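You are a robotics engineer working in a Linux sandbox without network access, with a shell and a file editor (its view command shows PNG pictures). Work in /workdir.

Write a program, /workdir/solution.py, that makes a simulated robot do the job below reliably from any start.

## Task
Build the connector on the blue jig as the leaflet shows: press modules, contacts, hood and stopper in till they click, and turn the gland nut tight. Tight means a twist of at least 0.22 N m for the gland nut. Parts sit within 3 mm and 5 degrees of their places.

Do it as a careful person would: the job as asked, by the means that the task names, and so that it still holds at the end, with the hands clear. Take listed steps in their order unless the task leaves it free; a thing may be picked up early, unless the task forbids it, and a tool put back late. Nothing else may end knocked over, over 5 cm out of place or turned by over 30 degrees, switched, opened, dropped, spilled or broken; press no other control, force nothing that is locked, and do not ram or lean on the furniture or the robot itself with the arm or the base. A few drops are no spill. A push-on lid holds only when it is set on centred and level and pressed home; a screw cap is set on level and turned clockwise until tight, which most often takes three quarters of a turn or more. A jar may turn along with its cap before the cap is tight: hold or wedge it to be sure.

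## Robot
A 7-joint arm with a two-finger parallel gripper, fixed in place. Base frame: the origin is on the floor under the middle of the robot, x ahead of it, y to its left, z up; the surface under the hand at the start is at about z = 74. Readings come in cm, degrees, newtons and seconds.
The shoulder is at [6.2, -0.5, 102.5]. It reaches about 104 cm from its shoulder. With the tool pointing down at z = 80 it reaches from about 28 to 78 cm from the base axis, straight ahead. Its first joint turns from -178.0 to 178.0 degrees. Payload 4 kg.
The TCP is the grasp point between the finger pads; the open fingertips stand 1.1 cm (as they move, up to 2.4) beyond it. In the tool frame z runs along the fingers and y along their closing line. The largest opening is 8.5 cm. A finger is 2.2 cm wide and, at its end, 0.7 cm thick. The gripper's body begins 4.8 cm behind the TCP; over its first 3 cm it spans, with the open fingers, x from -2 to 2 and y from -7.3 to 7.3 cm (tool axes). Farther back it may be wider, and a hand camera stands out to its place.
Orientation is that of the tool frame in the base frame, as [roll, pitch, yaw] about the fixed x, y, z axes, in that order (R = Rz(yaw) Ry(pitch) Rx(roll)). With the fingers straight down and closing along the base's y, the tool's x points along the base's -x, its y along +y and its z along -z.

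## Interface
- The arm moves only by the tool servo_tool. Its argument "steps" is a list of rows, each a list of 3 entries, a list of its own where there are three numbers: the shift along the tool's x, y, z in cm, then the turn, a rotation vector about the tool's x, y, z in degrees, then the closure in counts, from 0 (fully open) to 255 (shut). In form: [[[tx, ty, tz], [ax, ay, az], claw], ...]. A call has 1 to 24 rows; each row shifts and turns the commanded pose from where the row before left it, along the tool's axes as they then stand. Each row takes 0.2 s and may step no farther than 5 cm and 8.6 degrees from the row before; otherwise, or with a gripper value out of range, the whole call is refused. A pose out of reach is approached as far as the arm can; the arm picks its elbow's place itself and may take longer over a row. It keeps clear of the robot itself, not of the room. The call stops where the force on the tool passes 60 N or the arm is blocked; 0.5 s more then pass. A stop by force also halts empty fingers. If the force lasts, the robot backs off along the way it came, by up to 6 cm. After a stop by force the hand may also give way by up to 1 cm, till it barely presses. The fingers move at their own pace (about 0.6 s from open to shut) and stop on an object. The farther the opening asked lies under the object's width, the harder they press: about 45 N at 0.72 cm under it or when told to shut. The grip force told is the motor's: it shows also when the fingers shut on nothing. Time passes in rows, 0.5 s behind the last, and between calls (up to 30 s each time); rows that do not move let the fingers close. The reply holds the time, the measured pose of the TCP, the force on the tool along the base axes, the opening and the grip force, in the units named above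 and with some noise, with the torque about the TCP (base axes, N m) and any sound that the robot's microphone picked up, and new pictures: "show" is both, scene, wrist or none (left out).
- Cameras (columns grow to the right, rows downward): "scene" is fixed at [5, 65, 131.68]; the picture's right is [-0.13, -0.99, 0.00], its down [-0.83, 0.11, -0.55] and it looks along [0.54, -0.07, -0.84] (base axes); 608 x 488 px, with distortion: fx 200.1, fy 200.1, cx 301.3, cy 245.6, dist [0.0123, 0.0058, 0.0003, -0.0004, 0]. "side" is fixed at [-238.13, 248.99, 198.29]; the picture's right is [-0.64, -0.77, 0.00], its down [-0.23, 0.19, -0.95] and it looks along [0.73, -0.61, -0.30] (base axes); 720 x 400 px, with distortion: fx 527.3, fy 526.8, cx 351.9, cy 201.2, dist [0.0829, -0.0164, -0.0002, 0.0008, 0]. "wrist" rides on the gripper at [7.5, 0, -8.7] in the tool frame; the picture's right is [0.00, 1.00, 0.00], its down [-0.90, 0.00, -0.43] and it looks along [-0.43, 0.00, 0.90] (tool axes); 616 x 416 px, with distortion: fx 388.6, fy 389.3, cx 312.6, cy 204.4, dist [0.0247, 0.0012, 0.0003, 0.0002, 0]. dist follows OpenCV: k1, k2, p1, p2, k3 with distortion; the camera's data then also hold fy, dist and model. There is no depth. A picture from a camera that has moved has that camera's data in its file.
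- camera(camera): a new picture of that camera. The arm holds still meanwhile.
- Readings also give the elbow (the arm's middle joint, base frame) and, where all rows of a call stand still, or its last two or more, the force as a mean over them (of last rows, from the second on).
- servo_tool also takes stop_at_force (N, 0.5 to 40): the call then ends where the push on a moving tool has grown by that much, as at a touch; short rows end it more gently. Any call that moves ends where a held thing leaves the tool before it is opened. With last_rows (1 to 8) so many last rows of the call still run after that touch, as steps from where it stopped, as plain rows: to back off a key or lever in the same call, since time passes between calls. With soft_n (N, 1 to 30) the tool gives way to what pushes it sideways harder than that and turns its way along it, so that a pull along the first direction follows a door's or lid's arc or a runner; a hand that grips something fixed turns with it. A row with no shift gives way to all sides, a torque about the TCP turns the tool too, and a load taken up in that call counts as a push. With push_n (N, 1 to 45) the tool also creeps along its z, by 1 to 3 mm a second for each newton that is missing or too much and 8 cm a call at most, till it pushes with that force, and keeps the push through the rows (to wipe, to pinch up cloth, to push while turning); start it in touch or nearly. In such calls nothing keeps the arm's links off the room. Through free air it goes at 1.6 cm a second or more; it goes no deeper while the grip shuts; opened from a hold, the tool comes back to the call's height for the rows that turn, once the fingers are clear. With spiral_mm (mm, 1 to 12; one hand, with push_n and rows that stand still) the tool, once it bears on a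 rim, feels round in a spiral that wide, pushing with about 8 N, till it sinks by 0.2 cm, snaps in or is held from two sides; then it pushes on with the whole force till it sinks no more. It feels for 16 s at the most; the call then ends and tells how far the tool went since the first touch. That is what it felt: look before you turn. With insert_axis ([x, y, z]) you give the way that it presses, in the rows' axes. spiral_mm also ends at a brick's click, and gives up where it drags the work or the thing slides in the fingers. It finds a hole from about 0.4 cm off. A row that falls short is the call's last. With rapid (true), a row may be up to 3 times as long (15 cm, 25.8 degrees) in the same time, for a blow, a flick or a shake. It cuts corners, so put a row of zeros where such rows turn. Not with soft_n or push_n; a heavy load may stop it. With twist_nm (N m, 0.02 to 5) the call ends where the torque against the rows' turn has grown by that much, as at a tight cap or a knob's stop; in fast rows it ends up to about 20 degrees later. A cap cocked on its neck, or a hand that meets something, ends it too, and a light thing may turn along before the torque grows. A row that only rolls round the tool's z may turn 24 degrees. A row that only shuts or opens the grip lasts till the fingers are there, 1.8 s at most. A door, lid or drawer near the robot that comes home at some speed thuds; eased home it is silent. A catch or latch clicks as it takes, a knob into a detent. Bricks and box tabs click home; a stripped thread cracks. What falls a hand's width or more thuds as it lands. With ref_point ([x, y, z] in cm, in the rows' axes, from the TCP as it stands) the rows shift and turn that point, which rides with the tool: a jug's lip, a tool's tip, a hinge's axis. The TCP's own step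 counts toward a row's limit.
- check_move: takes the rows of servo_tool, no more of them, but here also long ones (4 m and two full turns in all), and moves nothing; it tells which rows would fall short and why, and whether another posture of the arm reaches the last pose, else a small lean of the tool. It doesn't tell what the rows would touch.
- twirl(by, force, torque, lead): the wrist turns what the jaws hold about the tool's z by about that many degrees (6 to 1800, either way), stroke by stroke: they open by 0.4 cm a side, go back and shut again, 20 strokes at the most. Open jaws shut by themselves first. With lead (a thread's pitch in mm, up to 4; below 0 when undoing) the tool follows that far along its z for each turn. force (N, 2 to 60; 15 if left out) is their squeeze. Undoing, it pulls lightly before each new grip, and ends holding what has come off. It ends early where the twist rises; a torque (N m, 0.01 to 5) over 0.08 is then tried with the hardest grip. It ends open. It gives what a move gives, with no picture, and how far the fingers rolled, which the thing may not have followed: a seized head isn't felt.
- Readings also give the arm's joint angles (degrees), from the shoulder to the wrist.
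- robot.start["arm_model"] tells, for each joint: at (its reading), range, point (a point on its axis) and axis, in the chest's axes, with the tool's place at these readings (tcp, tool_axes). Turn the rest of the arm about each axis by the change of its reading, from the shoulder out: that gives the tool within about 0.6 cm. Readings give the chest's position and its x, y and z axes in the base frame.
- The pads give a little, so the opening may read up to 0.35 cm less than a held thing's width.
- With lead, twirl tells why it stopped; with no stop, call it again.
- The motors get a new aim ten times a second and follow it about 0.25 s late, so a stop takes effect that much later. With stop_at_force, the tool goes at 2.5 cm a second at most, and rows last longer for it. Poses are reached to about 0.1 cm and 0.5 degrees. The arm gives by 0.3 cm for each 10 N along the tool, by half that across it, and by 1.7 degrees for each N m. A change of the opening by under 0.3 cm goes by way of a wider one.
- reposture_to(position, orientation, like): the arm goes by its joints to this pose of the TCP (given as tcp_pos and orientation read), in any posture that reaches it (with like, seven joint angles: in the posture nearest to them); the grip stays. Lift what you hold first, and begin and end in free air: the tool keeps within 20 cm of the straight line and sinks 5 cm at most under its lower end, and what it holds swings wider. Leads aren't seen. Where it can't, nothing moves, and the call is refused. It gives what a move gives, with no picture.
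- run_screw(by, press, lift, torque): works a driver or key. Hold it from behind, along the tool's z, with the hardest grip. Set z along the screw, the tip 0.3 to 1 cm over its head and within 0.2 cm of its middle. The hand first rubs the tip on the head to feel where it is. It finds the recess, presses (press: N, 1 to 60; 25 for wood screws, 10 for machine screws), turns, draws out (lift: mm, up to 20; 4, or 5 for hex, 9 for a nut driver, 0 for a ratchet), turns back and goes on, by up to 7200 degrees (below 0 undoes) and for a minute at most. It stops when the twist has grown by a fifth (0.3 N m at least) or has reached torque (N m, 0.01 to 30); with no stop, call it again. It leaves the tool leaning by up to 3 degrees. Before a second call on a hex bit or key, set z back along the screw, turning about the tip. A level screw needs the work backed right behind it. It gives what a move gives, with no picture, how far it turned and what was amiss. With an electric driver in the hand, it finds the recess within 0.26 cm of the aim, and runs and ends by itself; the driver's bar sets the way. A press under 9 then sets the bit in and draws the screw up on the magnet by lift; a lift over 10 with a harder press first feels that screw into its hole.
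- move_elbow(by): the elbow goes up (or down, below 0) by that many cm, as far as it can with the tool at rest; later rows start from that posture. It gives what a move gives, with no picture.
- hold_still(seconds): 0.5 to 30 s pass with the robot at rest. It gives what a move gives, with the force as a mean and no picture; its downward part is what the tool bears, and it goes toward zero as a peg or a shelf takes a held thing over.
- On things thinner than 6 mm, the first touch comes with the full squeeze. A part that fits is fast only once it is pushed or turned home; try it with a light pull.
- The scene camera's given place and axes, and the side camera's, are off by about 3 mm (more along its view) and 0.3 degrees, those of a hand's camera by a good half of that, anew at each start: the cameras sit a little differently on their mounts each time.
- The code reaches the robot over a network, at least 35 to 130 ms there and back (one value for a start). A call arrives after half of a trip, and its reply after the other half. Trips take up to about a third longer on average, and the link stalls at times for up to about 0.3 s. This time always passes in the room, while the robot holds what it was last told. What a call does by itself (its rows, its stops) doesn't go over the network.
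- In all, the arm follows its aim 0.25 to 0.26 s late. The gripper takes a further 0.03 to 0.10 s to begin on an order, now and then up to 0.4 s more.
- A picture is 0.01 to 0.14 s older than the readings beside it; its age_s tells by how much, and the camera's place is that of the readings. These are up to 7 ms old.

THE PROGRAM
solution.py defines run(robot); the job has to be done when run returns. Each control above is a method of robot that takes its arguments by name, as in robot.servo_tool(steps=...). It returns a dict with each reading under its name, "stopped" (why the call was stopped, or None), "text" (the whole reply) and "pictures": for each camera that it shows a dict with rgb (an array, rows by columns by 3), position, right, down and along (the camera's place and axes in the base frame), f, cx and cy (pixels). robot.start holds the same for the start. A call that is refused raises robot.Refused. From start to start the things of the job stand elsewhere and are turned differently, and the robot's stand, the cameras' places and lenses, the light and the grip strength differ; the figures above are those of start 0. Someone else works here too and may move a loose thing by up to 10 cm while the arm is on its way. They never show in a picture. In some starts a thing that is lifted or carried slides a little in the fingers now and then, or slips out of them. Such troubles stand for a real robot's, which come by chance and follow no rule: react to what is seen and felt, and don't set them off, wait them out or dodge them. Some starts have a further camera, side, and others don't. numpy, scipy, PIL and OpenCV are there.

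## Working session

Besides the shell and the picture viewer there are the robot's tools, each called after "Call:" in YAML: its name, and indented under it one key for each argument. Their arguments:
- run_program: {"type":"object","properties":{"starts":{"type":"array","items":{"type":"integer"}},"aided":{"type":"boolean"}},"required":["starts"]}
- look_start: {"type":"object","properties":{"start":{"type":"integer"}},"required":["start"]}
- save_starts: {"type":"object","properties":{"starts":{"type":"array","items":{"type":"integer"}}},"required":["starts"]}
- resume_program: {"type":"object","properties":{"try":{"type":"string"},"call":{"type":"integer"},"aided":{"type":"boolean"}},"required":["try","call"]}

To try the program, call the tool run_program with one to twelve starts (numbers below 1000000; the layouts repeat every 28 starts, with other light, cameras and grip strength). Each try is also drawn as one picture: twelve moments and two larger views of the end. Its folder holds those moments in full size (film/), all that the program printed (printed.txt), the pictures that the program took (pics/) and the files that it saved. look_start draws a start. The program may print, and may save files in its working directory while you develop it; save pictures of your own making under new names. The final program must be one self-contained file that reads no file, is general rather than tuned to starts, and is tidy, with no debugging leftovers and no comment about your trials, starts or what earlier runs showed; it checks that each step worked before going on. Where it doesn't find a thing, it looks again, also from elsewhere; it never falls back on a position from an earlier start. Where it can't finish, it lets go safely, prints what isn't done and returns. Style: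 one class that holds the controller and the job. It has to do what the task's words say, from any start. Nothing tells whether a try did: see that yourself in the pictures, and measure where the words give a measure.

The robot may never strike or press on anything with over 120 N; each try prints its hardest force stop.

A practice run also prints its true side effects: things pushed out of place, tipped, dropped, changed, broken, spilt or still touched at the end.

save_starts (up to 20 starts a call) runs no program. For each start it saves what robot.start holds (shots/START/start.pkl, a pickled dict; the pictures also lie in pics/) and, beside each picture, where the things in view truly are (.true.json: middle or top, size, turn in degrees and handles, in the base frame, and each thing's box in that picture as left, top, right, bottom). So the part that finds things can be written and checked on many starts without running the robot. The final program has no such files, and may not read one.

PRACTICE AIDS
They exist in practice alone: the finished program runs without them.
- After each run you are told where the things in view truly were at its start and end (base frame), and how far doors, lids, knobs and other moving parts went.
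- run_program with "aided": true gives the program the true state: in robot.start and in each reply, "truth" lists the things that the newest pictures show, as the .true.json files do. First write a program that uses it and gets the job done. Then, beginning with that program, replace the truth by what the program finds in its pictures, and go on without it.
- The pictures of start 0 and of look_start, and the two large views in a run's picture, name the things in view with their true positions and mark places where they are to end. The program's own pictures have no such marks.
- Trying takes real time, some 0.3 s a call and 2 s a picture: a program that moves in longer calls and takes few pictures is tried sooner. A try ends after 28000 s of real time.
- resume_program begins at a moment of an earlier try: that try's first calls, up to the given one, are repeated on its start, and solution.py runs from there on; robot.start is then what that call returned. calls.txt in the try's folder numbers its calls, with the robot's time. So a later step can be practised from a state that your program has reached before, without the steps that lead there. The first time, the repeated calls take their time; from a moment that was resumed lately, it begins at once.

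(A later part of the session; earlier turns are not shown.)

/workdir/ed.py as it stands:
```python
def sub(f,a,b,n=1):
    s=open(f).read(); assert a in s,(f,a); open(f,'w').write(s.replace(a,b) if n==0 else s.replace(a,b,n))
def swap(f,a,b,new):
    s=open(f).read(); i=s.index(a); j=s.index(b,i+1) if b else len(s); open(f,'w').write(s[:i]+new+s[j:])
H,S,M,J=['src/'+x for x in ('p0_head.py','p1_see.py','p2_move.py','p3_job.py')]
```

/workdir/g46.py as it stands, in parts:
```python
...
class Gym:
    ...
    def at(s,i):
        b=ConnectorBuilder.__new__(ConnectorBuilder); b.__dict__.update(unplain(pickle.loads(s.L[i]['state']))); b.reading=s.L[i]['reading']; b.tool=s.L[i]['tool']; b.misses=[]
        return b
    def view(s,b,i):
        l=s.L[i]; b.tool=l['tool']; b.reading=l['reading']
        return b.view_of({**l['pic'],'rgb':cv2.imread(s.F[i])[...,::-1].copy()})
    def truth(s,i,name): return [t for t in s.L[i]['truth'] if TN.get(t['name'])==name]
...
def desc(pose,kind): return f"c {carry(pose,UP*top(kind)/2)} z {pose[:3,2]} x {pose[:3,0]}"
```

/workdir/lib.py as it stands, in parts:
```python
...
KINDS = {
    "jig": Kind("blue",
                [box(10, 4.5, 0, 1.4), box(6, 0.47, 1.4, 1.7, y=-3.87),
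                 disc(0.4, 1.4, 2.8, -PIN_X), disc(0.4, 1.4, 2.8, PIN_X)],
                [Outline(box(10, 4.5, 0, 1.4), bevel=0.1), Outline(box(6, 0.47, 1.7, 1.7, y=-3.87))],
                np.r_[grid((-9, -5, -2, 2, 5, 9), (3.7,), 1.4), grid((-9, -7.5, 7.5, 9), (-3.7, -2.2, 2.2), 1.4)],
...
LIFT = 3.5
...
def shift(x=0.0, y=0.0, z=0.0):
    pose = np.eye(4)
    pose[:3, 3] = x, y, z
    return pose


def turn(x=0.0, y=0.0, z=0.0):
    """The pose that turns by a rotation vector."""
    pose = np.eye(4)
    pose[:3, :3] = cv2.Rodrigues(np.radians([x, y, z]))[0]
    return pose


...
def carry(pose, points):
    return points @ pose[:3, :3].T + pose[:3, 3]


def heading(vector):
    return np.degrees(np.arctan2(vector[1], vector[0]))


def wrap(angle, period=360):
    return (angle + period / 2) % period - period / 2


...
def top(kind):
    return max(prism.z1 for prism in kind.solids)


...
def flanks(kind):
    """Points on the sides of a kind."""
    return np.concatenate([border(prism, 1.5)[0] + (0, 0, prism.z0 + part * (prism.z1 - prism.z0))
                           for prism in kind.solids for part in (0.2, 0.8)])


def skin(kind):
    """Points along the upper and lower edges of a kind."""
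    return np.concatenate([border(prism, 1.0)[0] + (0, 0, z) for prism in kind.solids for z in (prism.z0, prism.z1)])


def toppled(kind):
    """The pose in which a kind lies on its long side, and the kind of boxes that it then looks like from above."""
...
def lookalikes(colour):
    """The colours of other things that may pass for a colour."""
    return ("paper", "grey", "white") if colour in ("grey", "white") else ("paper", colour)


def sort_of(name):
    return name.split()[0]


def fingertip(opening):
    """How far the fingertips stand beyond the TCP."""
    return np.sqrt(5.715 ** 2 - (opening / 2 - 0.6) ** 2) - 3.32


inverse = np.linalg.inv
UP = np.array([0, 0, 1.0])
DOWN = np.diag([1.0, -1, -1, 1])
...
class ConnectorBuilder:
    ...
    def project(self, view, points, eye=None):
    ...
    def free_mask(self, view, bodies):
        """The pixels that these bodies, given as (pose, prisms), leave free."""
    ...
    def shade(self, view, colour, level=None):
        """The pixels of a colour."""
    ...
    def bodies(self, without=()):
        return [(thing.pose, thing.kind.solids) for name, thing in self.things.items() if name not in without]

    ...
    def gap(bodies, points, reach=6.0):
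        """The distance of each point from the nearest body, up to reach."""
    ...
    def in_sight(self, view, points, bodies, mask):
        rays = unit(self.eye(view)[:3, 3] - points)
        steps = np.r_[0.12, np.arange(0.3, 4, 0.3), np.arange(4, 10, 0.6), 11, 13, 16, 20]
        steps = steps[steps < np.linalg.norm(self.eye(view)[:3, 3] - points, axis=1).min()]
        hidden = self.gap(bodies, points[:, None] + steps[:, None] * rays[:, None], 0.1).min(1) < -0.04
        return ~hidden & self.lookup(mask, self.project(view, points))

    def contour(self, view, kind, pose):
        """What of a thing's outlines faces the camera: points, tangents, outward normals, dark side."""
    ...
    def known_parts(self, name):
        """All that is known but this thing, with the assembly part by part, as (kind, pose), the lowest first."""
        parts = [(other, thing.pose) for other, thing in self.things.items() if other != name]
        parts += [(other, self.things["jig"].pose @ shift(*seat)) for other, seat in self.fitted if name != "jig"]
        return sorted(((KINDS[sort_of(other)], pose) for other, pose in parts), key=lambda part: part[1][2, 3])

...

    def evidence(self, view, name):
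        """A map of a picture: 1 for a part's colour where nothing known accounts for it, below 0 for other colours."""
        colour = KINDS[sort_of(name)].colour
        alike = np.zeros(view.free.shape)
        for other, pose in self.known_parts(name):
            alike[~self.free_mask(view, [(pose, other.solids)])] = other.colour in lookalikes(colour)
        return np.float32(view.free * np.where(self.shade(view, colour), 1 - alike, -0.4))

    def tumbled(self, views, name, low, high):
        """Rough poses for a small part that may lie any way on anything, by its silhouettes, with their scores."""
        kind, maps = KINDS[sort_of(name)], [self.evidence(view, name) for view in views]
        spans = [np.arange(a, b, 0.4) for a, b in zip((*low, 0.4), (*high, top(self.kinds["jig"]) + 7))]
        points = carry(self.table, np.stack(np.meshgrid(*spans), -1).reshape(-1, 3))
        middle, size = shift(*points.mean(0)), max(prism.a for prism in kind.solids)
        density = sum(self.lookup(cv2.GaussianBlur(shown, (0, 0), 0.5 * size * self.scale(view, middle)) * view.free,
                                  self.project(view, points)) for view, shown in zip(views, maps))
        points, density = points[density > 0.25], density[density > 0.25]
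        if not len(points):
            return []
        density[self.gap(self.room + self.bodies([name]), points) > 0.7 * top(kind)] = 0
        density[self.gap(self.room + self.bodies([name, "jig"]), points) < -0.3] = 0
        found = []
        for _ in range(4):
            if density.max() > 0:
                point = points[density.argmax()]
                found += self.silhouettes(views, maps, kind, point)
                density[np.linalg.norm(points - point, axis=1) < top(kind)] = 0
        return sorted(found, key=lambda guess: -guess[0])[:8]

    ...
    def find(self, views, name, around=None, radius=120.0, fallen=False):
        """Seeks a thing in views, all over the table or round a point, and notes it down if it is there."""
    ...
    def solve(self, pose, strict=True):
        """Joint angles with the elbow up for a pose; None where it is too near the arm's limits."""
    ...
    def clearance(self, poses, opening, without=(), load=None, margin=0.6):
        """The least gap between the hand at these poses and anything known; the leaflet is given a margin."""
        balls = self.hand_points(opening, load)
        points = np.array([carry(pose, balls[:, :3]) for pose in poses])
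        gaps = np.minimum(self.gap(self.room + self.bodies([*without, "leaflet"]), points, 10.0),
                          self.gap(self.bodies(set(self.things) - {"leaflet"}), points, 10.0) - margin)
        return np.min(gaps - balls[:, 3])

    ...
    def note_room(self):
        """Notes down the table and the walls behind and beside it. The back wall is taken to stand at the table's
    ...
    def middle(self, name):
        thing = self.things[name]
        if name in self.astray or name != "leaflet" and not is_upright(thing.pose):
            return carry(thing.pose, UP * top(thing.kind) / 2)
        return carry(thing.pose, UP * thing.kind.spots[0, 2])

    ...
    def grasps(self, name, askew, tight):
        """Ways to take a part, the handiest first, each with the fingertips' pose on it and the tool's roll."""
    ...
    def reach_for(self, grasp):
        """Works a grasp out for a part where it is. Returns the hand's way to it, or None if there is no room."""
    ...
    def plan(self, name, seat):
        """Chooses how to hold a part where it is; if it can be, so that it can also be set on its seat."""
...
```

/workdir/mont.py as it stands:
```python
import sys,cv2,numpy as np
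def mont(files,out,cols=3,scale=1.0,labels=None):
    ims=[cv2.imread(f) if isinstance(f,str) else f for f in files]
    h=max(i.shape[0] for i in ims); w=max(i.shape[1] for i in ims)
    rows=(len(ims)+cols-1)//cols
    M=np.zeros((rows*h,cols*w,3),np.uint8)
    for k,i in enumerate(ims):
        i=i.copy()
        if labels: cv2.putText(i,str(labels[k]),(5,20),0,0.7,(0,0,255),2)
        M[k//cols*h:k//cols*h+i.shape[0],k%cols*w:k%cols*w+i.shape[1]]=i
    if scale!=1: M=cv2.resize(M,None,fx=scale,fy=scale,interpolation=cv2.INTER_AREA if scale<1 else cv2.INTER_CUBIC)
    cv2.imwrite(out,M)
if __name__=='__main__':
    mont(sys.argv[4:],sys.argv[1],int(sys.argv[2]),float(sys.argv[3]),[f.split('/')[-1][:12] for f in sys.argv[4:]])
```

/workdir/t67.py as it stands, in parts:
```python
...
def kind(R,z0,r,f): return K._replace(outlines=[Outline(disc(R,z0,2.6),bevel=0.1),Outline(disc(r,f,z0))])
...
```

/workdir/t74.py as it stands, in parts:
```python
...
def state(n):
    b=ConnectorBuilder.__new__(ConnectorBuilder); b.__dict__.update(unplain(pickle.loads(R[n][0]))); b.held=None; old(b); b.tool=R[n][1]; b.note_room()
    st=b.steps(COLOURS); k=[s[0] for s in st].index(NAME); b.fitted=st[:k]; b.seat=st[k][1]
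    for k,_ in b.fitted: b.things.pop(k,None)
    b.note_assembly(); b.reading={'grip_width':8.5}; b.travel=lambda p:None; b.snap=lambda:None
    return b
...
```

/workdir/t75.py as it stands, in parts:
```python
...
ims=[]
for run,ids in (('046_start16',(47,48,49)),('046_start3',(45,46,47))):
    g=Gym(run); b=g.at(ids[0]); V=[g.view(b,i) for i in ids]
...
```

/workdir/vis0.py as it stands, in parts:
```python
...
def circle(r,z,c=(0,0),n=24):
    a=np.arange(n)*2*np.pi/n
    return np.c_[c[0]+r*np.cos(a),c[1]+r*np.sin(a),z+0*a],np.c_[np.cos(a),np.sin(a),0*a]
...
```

View /workdir/tmp/a.png

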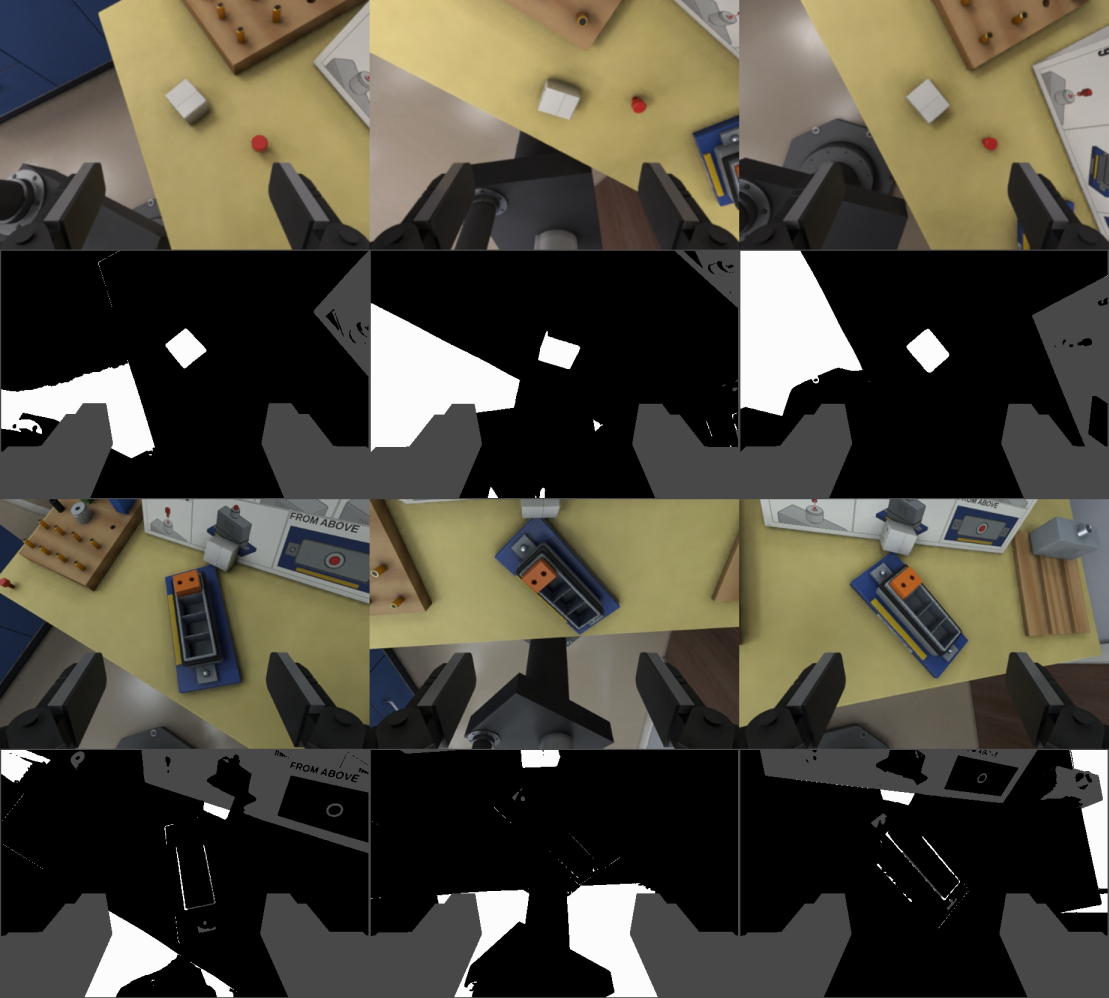

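```bash
cd /workdir && cat > e.py <<'E'
exec(open('ed.py').read())
swap(S,'    def evidence(','    def tumbled(','''    def past_table(self, view):
        """The pixels that look past the table's edge."""
        picture, eye = view.picture, inverse(self.table) @ self.eye(view)
        rows, columns = np.indices(view.free.shape)
        rays = np.dstack([columns - picture["cx"], rows - picture["cy"], 0 * rows + picture["f"]]) @ eye[:3, :3].T
        spots = eye[:2, 3] - rays[..., :2] * eye[2, 3] / np.minimum(rays[..., 2:], -1e-6)
        return np.any(np.abs(spots) > self.table_size / 2 - 0.5, axis=2)

    def evidence(self, view, name):
        """A map of a picture: 1 for a part's colour where nothing known accounts for it, below 0 for other colours."""
        colour = KINDS[sort_of(name)].colour
        backdrop = self.past_table(view) & self.shade(view, colour)
        alike = backdrop * float(backdrop.mean() > 0.02)
        for other, pose in self.known_parts(name):
            alike[~self.free_mask(view, [(pose, other.solids)])] = other.colour in lookalikes(colour)
        return np.float32(view.free * np.where(self.shade(view, colour), 1 - alike, -0.4))

''')
E
python e.py; cat src/p[0-3]*.py > lib.py
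cat > t76.py <<'E'
from g46 import *
for run,sets in (('046_start16',((47,48,49),(50,51,52,53))),('046_start3',((45,46,47),(48,49,50,51)))):
    g=Gym(run)
    for k,ids in enumerate(sets):
        b=g.at(ids[0]); V=[g.view(b,i) for i in ids]; t=time.time()
        r=b.find(V,'white',*((b.middle('white'),15) if k==0 else (None,120)),True)
        print(run,ids,r,r and (b.things['white'].score,desc(b.things['white'].pose,KINDS['white'])),[(t['centre'],t['tilt']) for t in g.truth(ids[1],'white')],'%.0fs'%(time.time()-t))
E
export OMP_NUM_THREADS=1 OPENBLAS_NUM_THREADS=1; python t76.py; echo == 10; cat runs/046_start10/printed.txt | cut -c1-120; grep -v '^  #' runs/046_start10/trace.txt | grep -v ' pic ' | cut -c1-140 | grep -n 'put down orange' 
```

```text
046_start16 (47, 48, 49) True (0.536849276985278, 'c [13.13 38.3  75.38] z [ 0.86 -0.5   0.02] x [-0.02 -0.01  1.  ]') [([13.1, 38.3, 75.4], 90)] 3s
046_start16 (50, 51, 52, 53) True (0.6907692307692307, 'c [13.   38.03 75.45] z [-0.87  0.49 -0.02] x [0.07 0.17 0.98]') [([13.1, 38.3, 75.4], 90)] 4s
046_start3 (45, 46, 47) True (0.5096140875609025, 'c [51.75 42.34 76.76] z [ 0.65 -0.75 -0.13] x [-0.74 -0.66  0.1 ]') [([52.0, 42.5, 76.5], 83)] 6s
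046_start3 (48, 49, 50, 51) True (0.4703581230659458, 'c [51.52 42.19 76.97] z [-0.62  0.79 -0.  ] x [-0.79 -0.62  0.  ]') [([52.0, 42.5, 76.5], 83)] 7s
== 10
T 2 the fingers did not shut on the orange
T 2 stopped on the way: stopped in row 2: the fo
The first module does not click: turning the housing round.
T 2 the orange is not to be found
T 2 the orange is not to be found
FAILED ('orange',)
Giving up: failed. Not fitted: orange, white, blue, green, contact, contact, contact, contact, contact, contact, contact
64: put down orange [42.48 19.83 75.47] err [-0.02 -0.07  0.07] yaw -32.9 tilt 89.9/90
```

```bash
cd /workdir && grep -v '^  #' runs/046_start10/trace.txt | cut -c1-150 | sed -n '/INJECT orange/,$p' | awk '/ pic /{printf "[%s]", $2; next}{print}' | head -42
```

```text
 INJECT orange row 9/29 at [52.9 21.7 86.5] T [ 2.9 16.7 12.6]
 TROUBLE injected
== CK orange call 98 t=230.3 cpu=56
[28][29][30] find orange True 0.73 [48.92 20.19 75.42] err [ 0.02 -0.01  0.02] yaw -58.1 tilt 90.0/90
[31][32][33] find orange True 0.87 [48.87 20.18 75.44] err [-0.03 -0.02  0.04] yaw 21.1 tilt 90.0/90
 plan orange (3.64, 2.4) yaw 180 lean -108 roll -18 tight 0 slant 25 cost 35.09 cpu 0
[34] track orange True m1.00 s0.66 [ 0.08 -0.09  0.    0.    0.    0.09] [48.95 20.09 75.44] err [ 0.05 -0.11  0.04] yaw 21.2 tilt 90.0/90
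 TROUBLE the fingers did not shut on the orange
== CK orange call 122 t=287.5 cpu=63
[35][36][37] find orange True 0.75 [48.5  19.88 75.42] err [ 0.   -0.02  0.02] yaw 37.5 tilt 90.0/90
[38][39][40] find orange True 0.85 [48.46 19.87 75.41] err [-0.04 -0.03  0.01] yaw -1.0 tilt 90.0/90
 plan orange (3.64, 2.4) yaw 0 lean 144 roll 0 tight 0 slant 54 cost 35.29 cpu 0
 TROUBLE stopped on the way: stopped in row 2: the force on the tool changed by as much as was asked; the commanded pose now lies on the row's line, a
== CK orange call 141 t=334.7 cpu=70
 plan orange (3.64, 2.4) yaw 0 lean 117 roll 10 tight 0 slant 29 cost 38.76 cpu 0
[41] track orange True m1.00 s0.66 [ 0.06  0.1   0.    0.    0.   -0.5 ] [48.5  19.97 75.41] err [0.   0.07 0.01] yaw -1.5 tilt 90.0/90
[42] hold m0.18 s0.71 [ 0.01  0.   -0.    0.   -0.01  0.  ] moved [ 0.08 -0.01 -0.21] 0.4 [42.55 19.93 79.23] err [-0.05  0.03  0.03] yaw 25.6 tilt 89.3/9
 put down orange [42.48 19.83 75.47] err [-0.02 -0.07  0.07] yaw -32.9 tilt 89.9/90
[43][44][45] find orange True 0.69 [42.5  19.9  75.41] err [ 0.   -0.    0.01] yaw -2.4 tilt 90.0/90
[46][47][48] find orange True 0.65 [42.48 19.91 75.36] err [-0.02  0.01 -0.04] yaw 5.0 tilt 89.4/90
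 plan orange (3.64, 2.4) yaw 180 lean -54 roll 0 tight 0 slant 35 cost 14.70 cpu 0
[49] track orange True m0.66 s0.83 [ 0.    0.05  0.    0.    0.   -0.3 ] [42.47 19.97 75.36] err [-0.03  0.07 -0.04] yaw 4.7 tilt 89.4/90
[50] hold m0.93 s0.50 [-0.03 -0.01 -0.19  0.   -1.31  0.  ] moved [-0.09 -0.01 -0.12] -1.3 [39.6  -7.82 84.11] err [-0.   -0.02  0.11] yaw 0.6 tilt 1.3/17
 track jig True m0.88 s0.28 [-0.07  0.15  0.    0.    0.    0.13] [37.12 -3.69 75.38] err [-0.08  0.11 -0.02] yaw -0.2 tilt 0.0/0
 inserted left 0.85 clicked False
 pressed left 0.05 clicked False
 pressed left 0.05 clicked False
 plan orange (3.64, 3.4) yaw 180 lean 0 roll 0 tight 0 slant 0 cost 4.90 cpu 0
[51] track orange False m0.28 s0.70 [-0.22  0.47  0.    0.    0.   -0.03] [39.42 -7.71 78.34] err [-0.08  0.19  0.04] yaw -0.2 tilt 0.0/180
[52] find orange False 
[53][54][55] find orange True 0.85 [39.45 -7.94 78.23] err [-0.05 -0.04 -0.07] yaw 0.9 tilt 179.9/180
[56][57][58] find orange False 
[59][60][61][62][63] find orange False 
[64] find orange False 
[65] find orange False 
[66] find orange True 0.86 [39.82 -8.36 76.28] err [ 0.32 -0.46 -2.02] yaw -89.4 tilt 0.0/180
[67][68][69] find orange False 
[70] find orange False 
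[71] find orange False 
[72] find orange False 
[73] find orange False 
 TROUBLE the orange is not to be found
```

```bash
cd /workdir && cat > t77.py <<'E'
from g46 import *
g=Gym('046_start10'); ims=[]
def crop(b,v,name,r=70):
    t=b.things[name]; im=v.picture['rgb'][...,::-1].copy(); c=b.project(v,carry(t.pose,UP*2.3))
    im=cv2.resize(cv2.getRectSubPix(im,(2*r,2*r),tuple(c)),None,fx=2,fy=2,interpolation=cv2.INTER_CUBIC)
    P=b.contour(v,t.kind,t.pose); ok=b.in_sight(v,P[0]+.06*P[2],b.bodies(),v.free)
    for q in b.project(v,P[0][ok]): cv2.circle(im,tuple(np.int32((q-c+r)*2)),1,(255,0,0),-1)
    return im
for ids,nxt in (((38,39,40,41),41),((43,44,45),46),((46,47,48,49),49)):
    b=g.at(nxt); print(desc(b.things['orange'].pose,KINDS['orange']))
    ims+=[crop(b,g.view(b,i),'orange') for i in ids]
    if len(ids)==3: ims.append(ims[-1]*0)
mont(ims,'tmp/a.png',4,1)
E
python t77.py
```

```text
c [48.46 19.87 75.41] z [ 0.52 -0.85 -0.  ] x [-0.  0. -1.]
c [42.5  19.9  75.41] z [ 0.01 -1.   -0.  ] x [ 0.  0. -1.]
c [42.48 19.91 75.36] z [ 0.01 -1.    0.01] x [ 0.   -0.01 -1.  ]
```

View /workdir/tmp/a.png

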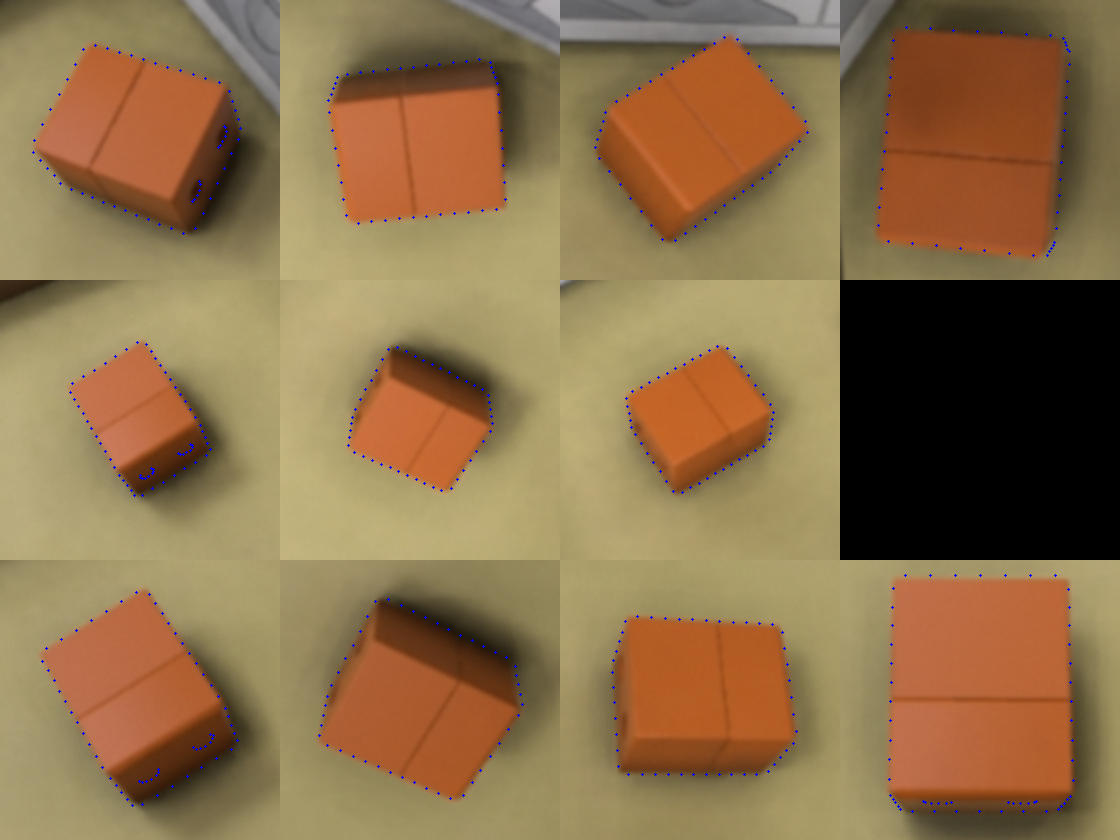

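```bash
cd /workdir && for n in 1 14; do echo == $n; grep -v '^  #' runs/046_start$n/trace.txt | cut -c1-150 | awk '/ pic /{printf "[%s]", $2; next}{print}' | grep -B7 'no way to hold' | grep -v '^== CK' | head -40; done
```

```text
== 1
 plan contact 5 (1.0, 2.45) yaw 30 lean 0 roll 0 tight 0 slant 0 cost 0.06 cpu 0
[89] track contact 5 True m0.85 s0.61 [ 0.01 -0.04  0.    0.    0.    0.  ] [12.73 47.91 76.67] err [ 0.03  0.01 -0.03] yaw -0.0 tilt 0.0/0
 INJECT contact 5 row 6/14 at [17.4 41.1 86.2] T [-8.7 22.  12.3]
 TROUBLE injected
[90][91][92] find contact 5 True 0.48 [19.1  42.55 74.6 ] err [-0.2   0.25  0.1 ] yaw -0.0 tilt 90.0/90
[93][94][95] find contact 5 True 0.73 [19.29 42.31 74.48] err [-0.01  0.01 -0.02] yaw -0.0 tilt 90.0/90
 TROUBLE no way to hold the contact 5
[96][97][98] find contact 5 True 0.74 [19.23 42.37 74.36] err [-0.07  0.07 -0.14] yaw -0.0 tilt 89.5/90
[99][100][101] find contact 5 True 0.71 [19.31 42.3  74.48] err [ 0.01 -0.   -0.02] yaw 0.0 tilt 86.9/90
 TROUBLE no way to hold the contact 5
--
[113][114][115] find contact 2 True 0.62 [19.38 42.28 74.77] err [ 0.08 -0.02  0.27] yaw 0.0 tilt 90.0/90
 plan contact 2 (4.4, 0.1) yaw 300 lean 0 roll 0 tight 1 slant 30 cost 17.92 cpu 2
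[116] track contact 2 True m0.72 s0.80 [ 0.13 -0.2   0.    0.    0.   -3.27] [19.6  42.   74.77] err [ 0.3  -0.3   0.27] yaw 0.0 tilt 90.0/90
 TROUBLE the fingers did not shut on the contact 2
[117][118][119] find contact 2 True 0.69 [19.23 42.33 74.39] err [-0.07  0.03 -0.11] yaw 0.0 tilt 89.4/90
[120][121][122] find contact 2 True 0.70 [19.35 42.25 74.48] err [ 0.05 -0.05 -0.02] yaw -0.0 tilt 90.0/90
 TROUBLE no way to hold the contact 2
[123][124][125] find contact 2 True 0.64 [19.24 42.34 74.39] err [-0.06  0.04 -0.11] yaw -0.0 tilt 89.3/90
[126][127][128] find contact 2 True 0.65 [19.31 42.34 74.26] err [ 0.01  0.04 -0.24] yaw -0.0 tilt 83.5/90
 TROUBLE no way to hold the contact 2
== 14
[104][105][106] find contact 10 True 0.51 [47.03 22.88 74.41] err [ 0.13  0.28 -0.09] yaw -0.0 tilt 90.1/90
 plan contact 10 (4.4, 0.1) yaw 75 lean 0 roll 0 tight 1 slant 15 cost 21.32 cpu 2
[107] track contact 10 True m0.68 s0.75 [-0.43  0.03  0.    0.    0.   -2.74] [46.94 22.37 74.41] err [ 0.04 -0.23 -0.09] yaw -0.0 tilt 90.1/90
 TROUBLE the fingers did not shut on the contact 10
[108][109][110] find contact 10 True 0.64 [45.97 23.02 74.33] err [ 0.07  0.02 -0.17] yaw -0.0 tilt 87.2/90
[111][112][113] find contact 10 True 0.77 [45.99 23.03 74.37] err [ 0.09  0.03 -0.13] yaw 0.0 tilt 85.0/90
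 TROUBLE no way to hold the contact 10
[114][115][116] find contact 10 True 0.56 [45.96 23.04 74.39] err [ 0.06  0.04 -0.11] yaw 0.0 tilt 90.0/90
[117][118][119] find contact 10 True 0.77 [45.99 23.1  74.51] err [0.09 0.1  0.01] yaw -0.0 tilt 90.0/90
 TROUBLE no way to hold the contact 10
```

```bash
cd /workdir && cat >> g46.py <<'E'
def crop(b,v,name,r=70,S=2):
    t=b.things[name]; im=v.picture['rgb'][...,::-1].copy(); c=b.project(v,carry(t.pose,UP*top(t.kind)/2))
    im=cv2.resize(cv2.getRectSubPix(im,(2*r,2*r),tuple(c)),None,fx=S,fy=S,interpolation=cv2.INTER_CUBIC)
    for n,t in b.things.items():
        P=b.contour(v,t.kind,t.pose); ok=b.in_sight(v,P[0]+.06*P[2],b.bodies(),v.free)
        for q in b.project(v,P[0][ok]): cv2.circle(im,tuple(np.int32((q-c+r)*S)),1,(255,0,0) if n==name else (255,0,255),-1)
    return im
E
cat > t78.py <<'E'
from g46 import *
ims=[]
for run,name,ids,nxt in (('046_start1','contact 5',(93,94,95),96),('046_start14','contact 10',(104,105,107),108),('046_start14','contact 10',(111,112,113),114)):
    g=Gym(run); b=g.at(nxt); t=b.things[name]; print(desc(t.pose,t.kind),'in block',desc(inverse(b.things['block'].pose)@t.pose,t.kind))
    ims+=[crop(b,g.view(b,i),name,160,1.1) for i in ids]
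mont(ims,'tmp/a.png',3,1)
E
python t78.py
```

```text
c [19.29 42.31 74.48] z [0.66 0.75 0.  ] x [-0. -0. -1.] in block c [ -1.91 -11.24   0.51] z [1.   0.06 0.  ] x [-0. -0. -1.]
c [46.94 22.37 74.41] z [-1. -0. -0.] x [ 0.  0. -1.] in block c [-12.05  -6.66   0.42] z [ 0.01  1.   -0.  ] x [ 0. -0. -1.]
c [45.99 23.03 74.37] z [ 0.97 -0.24  0.09] x [ 0.1   0.04 -0.99] in block c [-11.38  -5.72   0.37] z [-0.26 -0.96  0.09] x [ 0.04 -0.1  -0.99]
```

View /workdir/tmp/a.png

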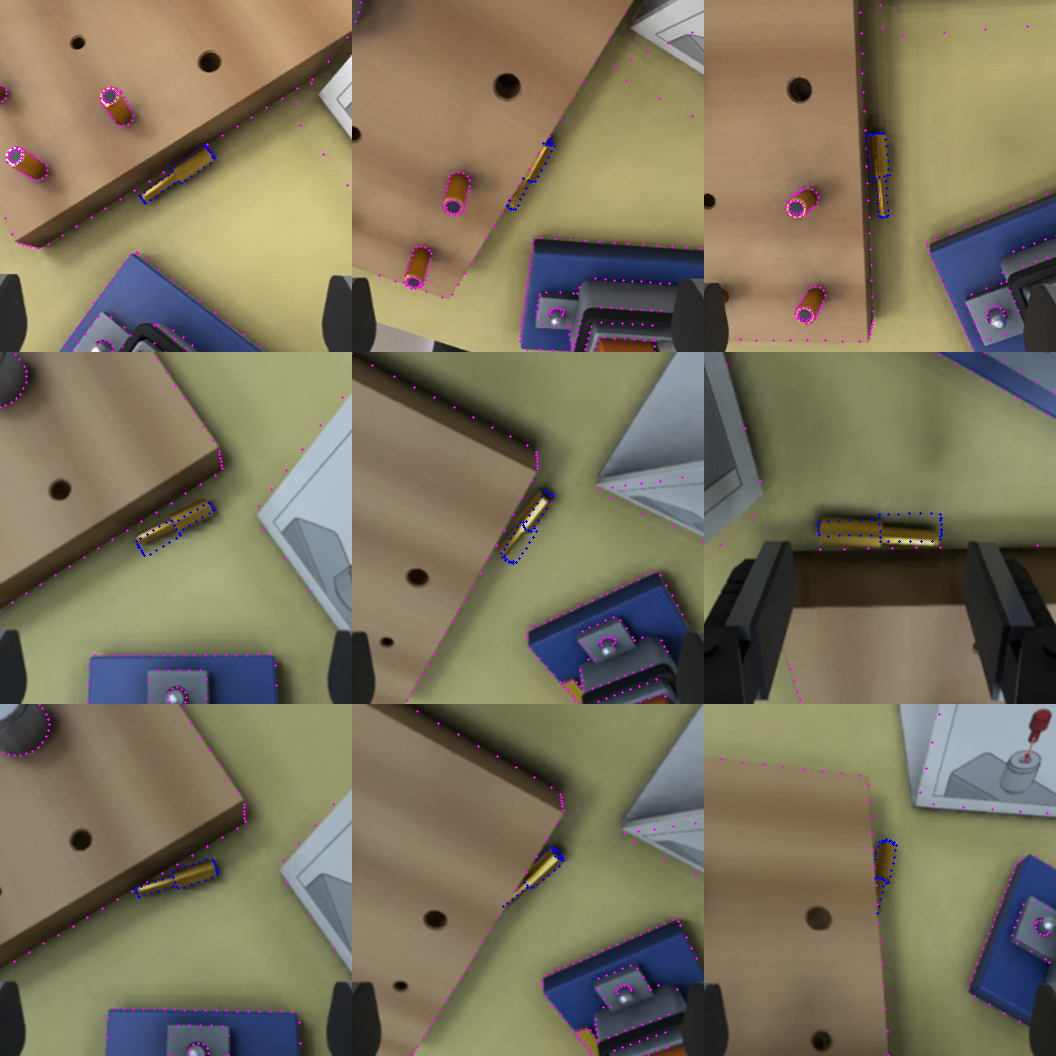

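```bash
cd /workdir && cat > t79.py <<'E'
from g46 import *
for run,name,nxt in (('046_start1','contact 5',96),('046_start14','contact 10',114)):
    g=Gym(run); b=g.at(nxt); t=b.things[name]; part=t.pose
    for gr in b.grasps(name,True,True):
        if not gr.hold.by_ends: continue
        w=gr.hold.width; back=DOWN@shift(z=-fingertip(w)); goal=part@gr.tips@back
        d=b.clearance([shift(z=0.5)@goal],w,[name],margin=-9)-0.57
        r=b.reach_for(gr)
        who=''
        if hasattr(gr,'way'):
            goal=part@gr.approach; poses=[shift(*f*gr.way)@goal for f in (0,1,2,LIFT)]+[shift(z=LIFT)@goal]
            who={n:round(c,2) for n in b.things if n!=name and (c:=b.clearance(poses,gr.opening,set(b.things)-{n},margin=0))<0.05}
            who=str(who)[:60]+str([b.solve(poses[k]) is not None for k in (0,-1)])
        tip=carry(inverse(b.things['block'].pose)@goal,UP*fingertip(w))
        if gr.slant<35: print(gr.hold.aside,gr.yaw,'slant %.0f d %.2f'%(gr.slant,d),bool(r),tip,who)
    print()
E
python t79.py
```

```text
0 90 slant 0 d -1.10 False [ -1.91 -11.24   0.61] 
0 270 slant 0 d -1.10 False [ -1.91 -11.24   0.61] 
0 75 slant 15 d -1.32 False [ -1.91 -11.21   0.6 ] 
0 105 slant 15 d -0.98 False [ -1.91 -11.27   0.6 ] 
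0.8 90 slant 0 d -1.89 False [ -1.96 -10.44   0.61] 
0 285 slant 15 d -0.98 False [ -1.91 -11.27   0.6 ] 
0 255 slant 15 d -1.32 False [ -1.91 -11.21   0.6 ] 
0.8 270 slant 0 d -0.30 False [ -1.86 -12.04   0.61] 
0 60 slant 30 d -1.52 False [ -1.91 -11.19   0.59] 
0 120 slant 30 d -0.81 False [ -1.91 -11.29   0.59] 
0.8 75 slant 15 d -2.05 False [ -1.96 -10.44   0.4 ] 
0.8 105 slant 15 d -1.75 False [ -1.96 -10.49   0.81] 
-0.8 90 slant 0 d -0.30 False [ -1.86 -12.04   0.61] 
0 300 slant 30 d -0.81 False [ -1.91 -11.29   0.59] 
0 240 slant 30 d -1.52 False [ -1.91 -11.19   0.59] 
0.8 285 slant 15 d -0.21 False [ -1.86 -12.04   0.4 ] 
0.8 255 slant 15 d -0.73 False [ -1.86 -11.98   0.81] 
-0.8 270 slant 0 d -1.89 False [ -1.96 -10.44   0.61] 
0.8 60 slant 30 d -2.19 False [ -1.96 -10.5    0.19] 
0.8 120 slant 30 d -1.39 False [ -1.95 -10.6    0.99] 
-0.8 75 slant 15 d -0.73 False [ -1.86 -11.98   0.81] 
-0.8 105 slant 15 d -0.21 False [ -1.86 -12.04   0.4 ] 
0.8 300 slant 30 d -0.81 False [ -1.86 -11.98   0.19] 
0.8 240 slant 30 d -1.12 False [ -1.87 -11.88   0.99] 
-0.8 285 slant 15 d -1.75 False [ -1.96 -10.49   0.81] 
-0.8 255 slant 15 d -2.05 False [ -1.96 -10.44   0.4 ] 
-0.8 60 slant 30 d -1.12 False [ -1.87 -11.88   0.99] 
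-0.8 120 slant 30 d -0.34 False [ -1.86 -11.98   0.19] 
-0.8 300 slant 30 d -1.39 False [ -1.95 -10.6    0.99] 
-0.8 240 slant 30 d -2.19 False [ -1.96 -10.5    0.19] 

0 90 slant 6 d -1.45 False [-11.38  -5.71   0.47] 
0 75 slant 13 d -1.66 False [-11.35  -5.72   0.47] 
0 270 slant 6 d -1.45 False [-11.38  -5.71   0.47] 
0 105 slant 19 d -1.32 False [-11.4   -5.7    0.47] 
0 255 slant 13 d -1.66 False [-11.35  -5.72   0.47] 
0.8 90 slant 6 d -1.93 False [-10.61  -5.91   0.52] 
0 60 slant 27 d -1.90 False [-11.33  -5.72   0.46] 
0 285 slant 19 d -2.14 False [-11.4   -5.7    0.47] 
0.8 75 slant 13 d -2.24 False [-10.6   -5.93   0.31] 
0.8 270 slant 6 d -0.67 False [-12.15  -5.51   0.43] 
0 240 slant 27 d -1.90 False [-11.33  -5.72   0.46] 
0.8 105 slant 19 d -2.03 False [-10.67  -5.88   0.72] 
0 120 slant 34 d -1.15 False [-11.43  -5.7    0.46] 
0.8 255 slant 13 d -1.05 False [-12.11  -5.5    0.63] 
-0.8 90 slant 6 d -0.67 False [-12.15  -5.51   0.43] 
0.8 60 slant 27 d -2.15 False [-10.65  -5.94   0.11] 
0.8 285 slant 19 d -2.49 False [-12.14  -5.53   0.22] 
0 300 slant 34 d -3.29 False [-11.43  -5.7    0.46] 
-0.8 75 slant 13 d -1.05 False [-12.11  -5.5    0.63] 
-0.8 270 slant 6 d -1.93 False [-10.61  -5.91   0.52] 
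0.8 240 slant 27 d -1.42 False [-12.01  -5.51   0.82] 
-0.8 105 slant 19 d -0.58 False [-12.14  -5.53   0.22] 
0.8 120 slant 34 d -1.68 False [-10.77  -5.83   0.9 ] 
-0.8 255 slant 13 d -2.24 False [-10.6   -5.93   0.31] 
-0.8 60 slant 27 d -1.42 False [-12.01  -5.51   0.82] 
-0.8 285 slant 19 d -2.03 False [-10.67  -5.88   0.72] 
0.8 300 slant 34 d -3.04 False [-12.08  -5.56   0.02] 
-0.8 240 slant 27 d -2.15 False [-10.65  -5.94   0.11] 
-0.8 120 slant 34 d -1.58 False [-12.08  -5.56   0.02] 
-0.8 300 slant 34 d -2.99 False [-10.77  -5.83   0.9 ] 
```

```bash
cd /workdir && cat t74.py; cat t69.py; ls tmp/stock_* | wc -l
```

```text
# geometric test: any part fallen near its home
from show import *
import multiprocessing as mp,time
R=pickle.load(open('tmp/states.pkl','rb')); NAME=sys.argv[1]
def state(n):
    b=ConnectorBuilder.__new__(ConnectorBuilder); b.__dict__.update(unplain(pickle.loads(R[n][0]))); b.held=None; old(b); b.tool=R[n][1]; b.note_room()
    st=b.steps(COLOURS); k=[s[0] for s in st].index(NAME); b.fitted=st[:k]; b.seat=st[k][1]
    for k,_ in b.fitted: b.things.pop(k,None)
    b.note_assembly(); b.reading={'grip_width':8.5}; b.travel=lambda p:None; b.snap=lambda:None
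    return b
def one(a):
    n,seed=a; b=state(n); rng=np.random.default_rng(seed*100+n); K=KINDS[NAME]; SEAT=b.seat
    if NAME not in b.things: return f'{n} none'
    home=b.things[NAME].pose[:3,3]
    for _ in range(5000):
        ang=rng.uniform(0,6.283); p=home+rng.uniform(3,14)*np.array([np.cos(ang),np.sin(ang),0]); p[2]=b.table_z+b.floor(NAME,p,2.0*is_big(K))
        pose=shift(*p)@turn(z=rng.uniform(0,360))@toppled(K)[0]
        pts=carry(pose,np.r_[skin(K),flanks(K)])
        if (b.table_size/2-np.abs(carry(inverse(b.table),p)[:2])).min()>2 and b.gap(b.room+b.bodies([NAME]),pts).min()>-0.05: break
    b.things[NAME].pose=pose; b.astray={NAME}; t0=time.time(); b.note_room()
    out=f"{n:2d} {seed} r{np.linalg.norm((p-b.shoulder)[:2]):.0f} T{carry(inverse(b.table),p)[:2].round()} L{b.gap(b.bodies(set(b.things)-{'leaflet'}),pts).min():.1f} b{wrap(heading(-pose[:3,2])-b.azimuth(p)):.0f}"
    try:
        out+=f" v{len(b.look_round(b.middle(NAME),32))}{len(b.look_round(b.middle(NAME),27))}"
        for k in range(4):
            g=b.plan(NAME,SEAT); part=b.things[NAME].pose; goal=part@g.approach; b.reading={'grip_width':g.hold.width}
            out+=f" |{'T' if g.tight else ''}{'E' if g.hold.by_ends else ''} w{g.hold.width} a{g.hold.aside} l{g.lean} s{g.slant:.0f} y{goal[2,1]:.2f} r{g.roll}"
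            own=np.min(b.gap([(part,K.solids)],carry(part@g.hand,b.hand_points(g.opening)[:,:3]))-b.hand_points(g.opening)[:,3]); out+=f" OWN{own:.2f}"*int(own<0)
            b.tool=shift(z=LIFT)@goal; g.taken=g.grip; g.attitude=shift(*-b.tool[:3,3])@b.tool; b.held=g; del b.things[NAME]
            if b.plan_setting(g,SEAT): out+=' OK'; break
            P=b.free_place(); pose=P@g.grip; b.held=None; b.tool=P
            pose=b.laid_flat(K,pose,b.bodies()); b.things[NAME]=SimpleNamespace(kind=K,pose=pose); out+=f' up{pose[2,2]:.0f}'
        else: out+=' LOOP'
    except Trouble as e: out+=' FAIL '+str(e)
    return out+f' {time.time()-t0:.0f}s'
if __name__=='__main__':
    ns=[int(x) for x in sys.argv[3:]] or sorted(R)
    with mp.Pool(2) as P:
        for o in P.imap(one,[(n,s) for n in ns for s in range(int(sys.argv[2]))]): print(o,flush=True)
from show import *
import multiprocessing as mp,time
R=pickle.load(open('tmp/states.pkl','rb')); SEAT=(0,0,12.55)
def state(n):
    b=ConnectorBuilder.__new__(ConnectorBuilder); b.__dict__.update(unplain(pickle.loads(R[n][0]))); b.held=None; old(b); b.tool=R[n][1]; b.note_room(); b.fitted=b.steps(COLOURS)[:-1]
    for k in list(b.things):
        if k not in('jig','leaflet','block','rest','stopper'): del b.things[k]
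    b.note_assembly(); b.reading={'grip_width':8.5}; b.travel=lambda p:None; b.snap=lambda:None
    return b
def one(a):
    n,seed=a; b=state(n); rng=np.random.default_rng(seed*100+n); K=KINDS['stopper']; home=b.things['stopper'].pose[:3,3]
    while True:
        ang=rng.uniform(0,6.283); p=home+rng.uniform(3,10)*np.array([np.cos(ang),np.sin(ang),0]); p[2]=b.table_z
        pose=shift(*p)@turn(z=rng.uniform(0,360))@[toppled(K)[0],shift(z=2.6)@turn(x=180),shift(z=0.38)@turn(x=73),np.eye(4)][(0,1,2,1,0,3)[seed%6]]
        if (b.table_size/2-np.abs(carry(inverse(b.table),p)[:2])).min()>1.5 and b.gap(b.bodies(['stopper']),carry(pose,skin(K))).min()>0.02: break
    b.things['stopper'].pose=pose; b.astray={'stopper'}; t0=time.time()
    out=f"{n:2d} {seed} r{np.linalg.norm((p-b.shoulder)[:2]):.0f} gap{b.gap(b.bodies(['stopper']),carry(pose,skin(K))).min():.1f} b{wrap(heading(-pose[:3,2])-b.azimuth(p)):.0f}"
    try:
        out+=f" v{len(b.look_round(b.middle('stopper'),32))}{len(b.look_round(b.middle('stopper'),23))}"
        for k in range(4):
            g=b.plan('stopper',SEAT); part=b.things['stopper'].pose; goal=part@g.approach; b.reading={'grip_width':g.hold.width}
            out+=f" |{'T' if g.tight else ''}{'E' if g.hold.by_ends else ''} w{g.hold.width} a{g.hold.aside} l{g.lean} r{g.roll} s{g.slant:.0f} y{goal[2,1]:.2f} low{b.height(goal):.2f} B{b.bite(g):.2f}"
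            b.tool=shift(z=LIFT)@goal; g.taken=g.grip; g.attitude=shift(*-b.tool[:3,3])@b.tool; b.held=g; del b.things['stopper']
            if b.plan_setting(g,SEAT): out+=' OK'; break
            P=b.free_place(); pose=P@g.grip; b.held=None; b.tool=P
            pose=b.laid_flat(K,pose,b.bodies()); b.things['stopper']=SimpleNamespace(kind=K,pose=pose)
        else: out+=' LOOP'
    except Trouble as e: out+=' FAIL '+str(e)
    return out+f' {time.time()-t0:.0f}s'
if __name__=='__main__':
    ns=[int(x) for x in sys.argv[2:]] or sorted(R)
    with mp.Pool(int(os.environ.get('NP',4))) as P:
        for o in P.imap(one,[(n,s) for n in ns for s in range(int(sys.argv[1]))]): print(o,flush=True)
1
```

```bash
cd /workdir && cat > t80.py <<'E'
# geometric test: a part that lies against something
import sys; 
from t74 import *
def one(a):
    n,seed=a; b=state(n); rng=np.random.default_rng(seed*100+n); K=KINDS[NAME]; SEAT=b.seat
    if 'block' not in b.things: return 'none'
    b.things.pop(NAME,None); lie=toppled(K)[0]; P=np.r_[skin(K),flanks(K)]
    for _ in range(500):
        w=rng.choice(['block','block','jig','leaflet']); W=b.things[w].pose
        if w=='leaflet': e=shift(*carry(W,np.array([rng.uniform(-21,21),0,0]))[:2],b.table_z)@turn(z=heading(W[:3,0])-90)
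        else:
            pr=b.things[w].kind.solids[0]; k=rng.integers(4); a_,b_=(pr.a,pr.b) if k%2==0 else (pr.b,pr.a); e=W@turn(z=90*k)@shift(a_,rng.uniform(-b_,b_))
        yaw=180*rng.integers(2)+rng.uniform(-1,1)*(5,25,25,90)[seed%4]
        for d in np.arange(-1,4,0.05):
            pose=e@shift(d)@turn(z=yaw)@lie
            if b.gap(b.bodies(),carry(pose,P)).min()>0.05: break
        else: continue
        p=pose[:3,3]
        if (b.table_size/2-np.abs(carry(inverse(b.table),p)[:2])).min()>2 and np.linalg.norm(p-(b.things['block'].pose+b.things['jig'].pose)[:3,3]/2)<16: break
    b.things[NAME]=SimpleNamespace(kind=K,pose=pose); b.astray={NAME}; t0=time.time(); b.note_room()
    out=f"{n:2d} {seed} {w} a{wrap(yaw,180):.0f} L{b.gap(b.bodies(set(b.things)-{'leaflet'}),carry(pose,P)).min():.1f}"
    try:
        g=b.plan(NAME,SEAT); out+=f" |{'T' if g.tight else ''}{'E' if g.hold.by_ends else ''} w{g.hold.width} a{g.hold.aside} l{g.lean} s{g.slant:.0f} r{g.roll}"
    except Trouble as e: out+=' FAIL'
    return out+f' {time.time()-t0:.0f}s'
if __name__=='__main__':
    ns=[int(x) for x in sys.argv[3:]] or sorted(R)
    with mp.Pool(2) as P:
        for o in P.imap(one,[(n,s) for n in ns for s in range(int(sys.argv[2]))]): print(o,flush=True)
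E
export OMP_NUM_THREADS=1 OPENBLAS_NUM_THREADS=1
cat > s80.sh <<'E'
for p in $2; do python t80.py $p 4 > tmp/w_$1_$p.txt; echo $p $(for w in block jig leaflet; do echo $w $(grep $w tmp/w_$1_$p.txt | grep -c FAIL)/$(grep -c $w tmp/w_$1_$p.txt); done); done
E
time bash s80.sh a "contact stopper grommet"; grep FAIL tmp/w_a_contact.txt | tr '\n' ';'
```

```text
contact block 25/47 jig 7/21 leaflet 15/24
stopper block 14/46 jig 3/22 leaflet 8/24
grommet block 12/45 jig 5/23 leaflet 10/24
 0 0 leaflet a-5 L0.1 FAIL 3s; 0 1 jig a-16 L6.0 FAIL 2s; 1 0 block a4 L6.0 FAIL 2s; 1 1 block a5 L5.7 FAIL 2s; 2 1 leaflet a11 L0.1 FAIL 3s; 2 2 block a9 L6.0 FAIL 2s; 3 1 jig a-1 L3.9 FAIL 2s; 3 2 block a-13 L5.9 FAIL 2s; 5 0 block a2 L2.3 FAIL 2s; 5 3 block a9 L6.0 FAIL 1s; 6 0 block a-5 L6.0 FAIL 1s; 6 1 jig a-2 L1.0 FAIL 2s; 7 0 leaflet a4 L0.1 FAIL 3s; 7 1 block a-14 L5.6 FAIL 2s; 7 2 leaflet a22 L0.1 FAIL 3s; 8 2 leaflet a-20 L0.1 FAIL 3s; 9 2 block a17 L6.0 FAIL 2s;10 0 leaflet a3 L0.1 FAIL 3s;10 1 leaflet a16 L0.1 FAIL 2s;10 2 block a6 L5.5 FAIL 2s;11 0 jig a-4 L1.8 FAIL 2s;11 1 jig a15 L6.0 FAIL 2s;11 3 block a5 L3.2 FAIL 2s;12 1 leaflet a16 L0.1 FAIL 3s;13 0 leaflet a4 L0.1 FAIL 3s;13 2 block a-5 L6.0 FAIL 2s;14 0 block a4 L6.0 FAIL 2s;14 1 block a-3 L5.6 FAIL 2s;14 2 leaflet a21 L0.1 FAIL 3s;14 3 block a13 L4.3 FAIL 2s;15 0 block a4 L0.2 FAIL 2s;16 2 leaflet a-20 L0.1 FAIL 3s;17 1 block a-7 L6.0 FAIL 2s;17 2 jig a8 L6.0 FAIL 2s;18 1 block a9 L6.0 FAIL 2s;19 0 block a3 L6.0 FAIL 1s;19 1 block a-19 L6.0 FAIL 2s;20 0 leaflet a-4 L0.1 FAIL 3s;20 1 block a8 L6.0 FAIL 2s;20 2 leaflet a20 L0.1 FAIL 2s;20 3 block a26 L1.2 FAIL 2s;21 0 block a-4 L2.7 FAIL 2s;21 2 leaflet a7 L0.1 FAIL 3s;23 0 block a-4 L2.1 FAIL 2s;25 0 jig a3 L6.0 FAIL 2s;25 1 block a14 L0.5 FAIL 2s;25 2 leaflet a25 L0.1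 FAIL 3s;
real	4m37.810s
user	9m6.763s
sys	0m0.282s
```

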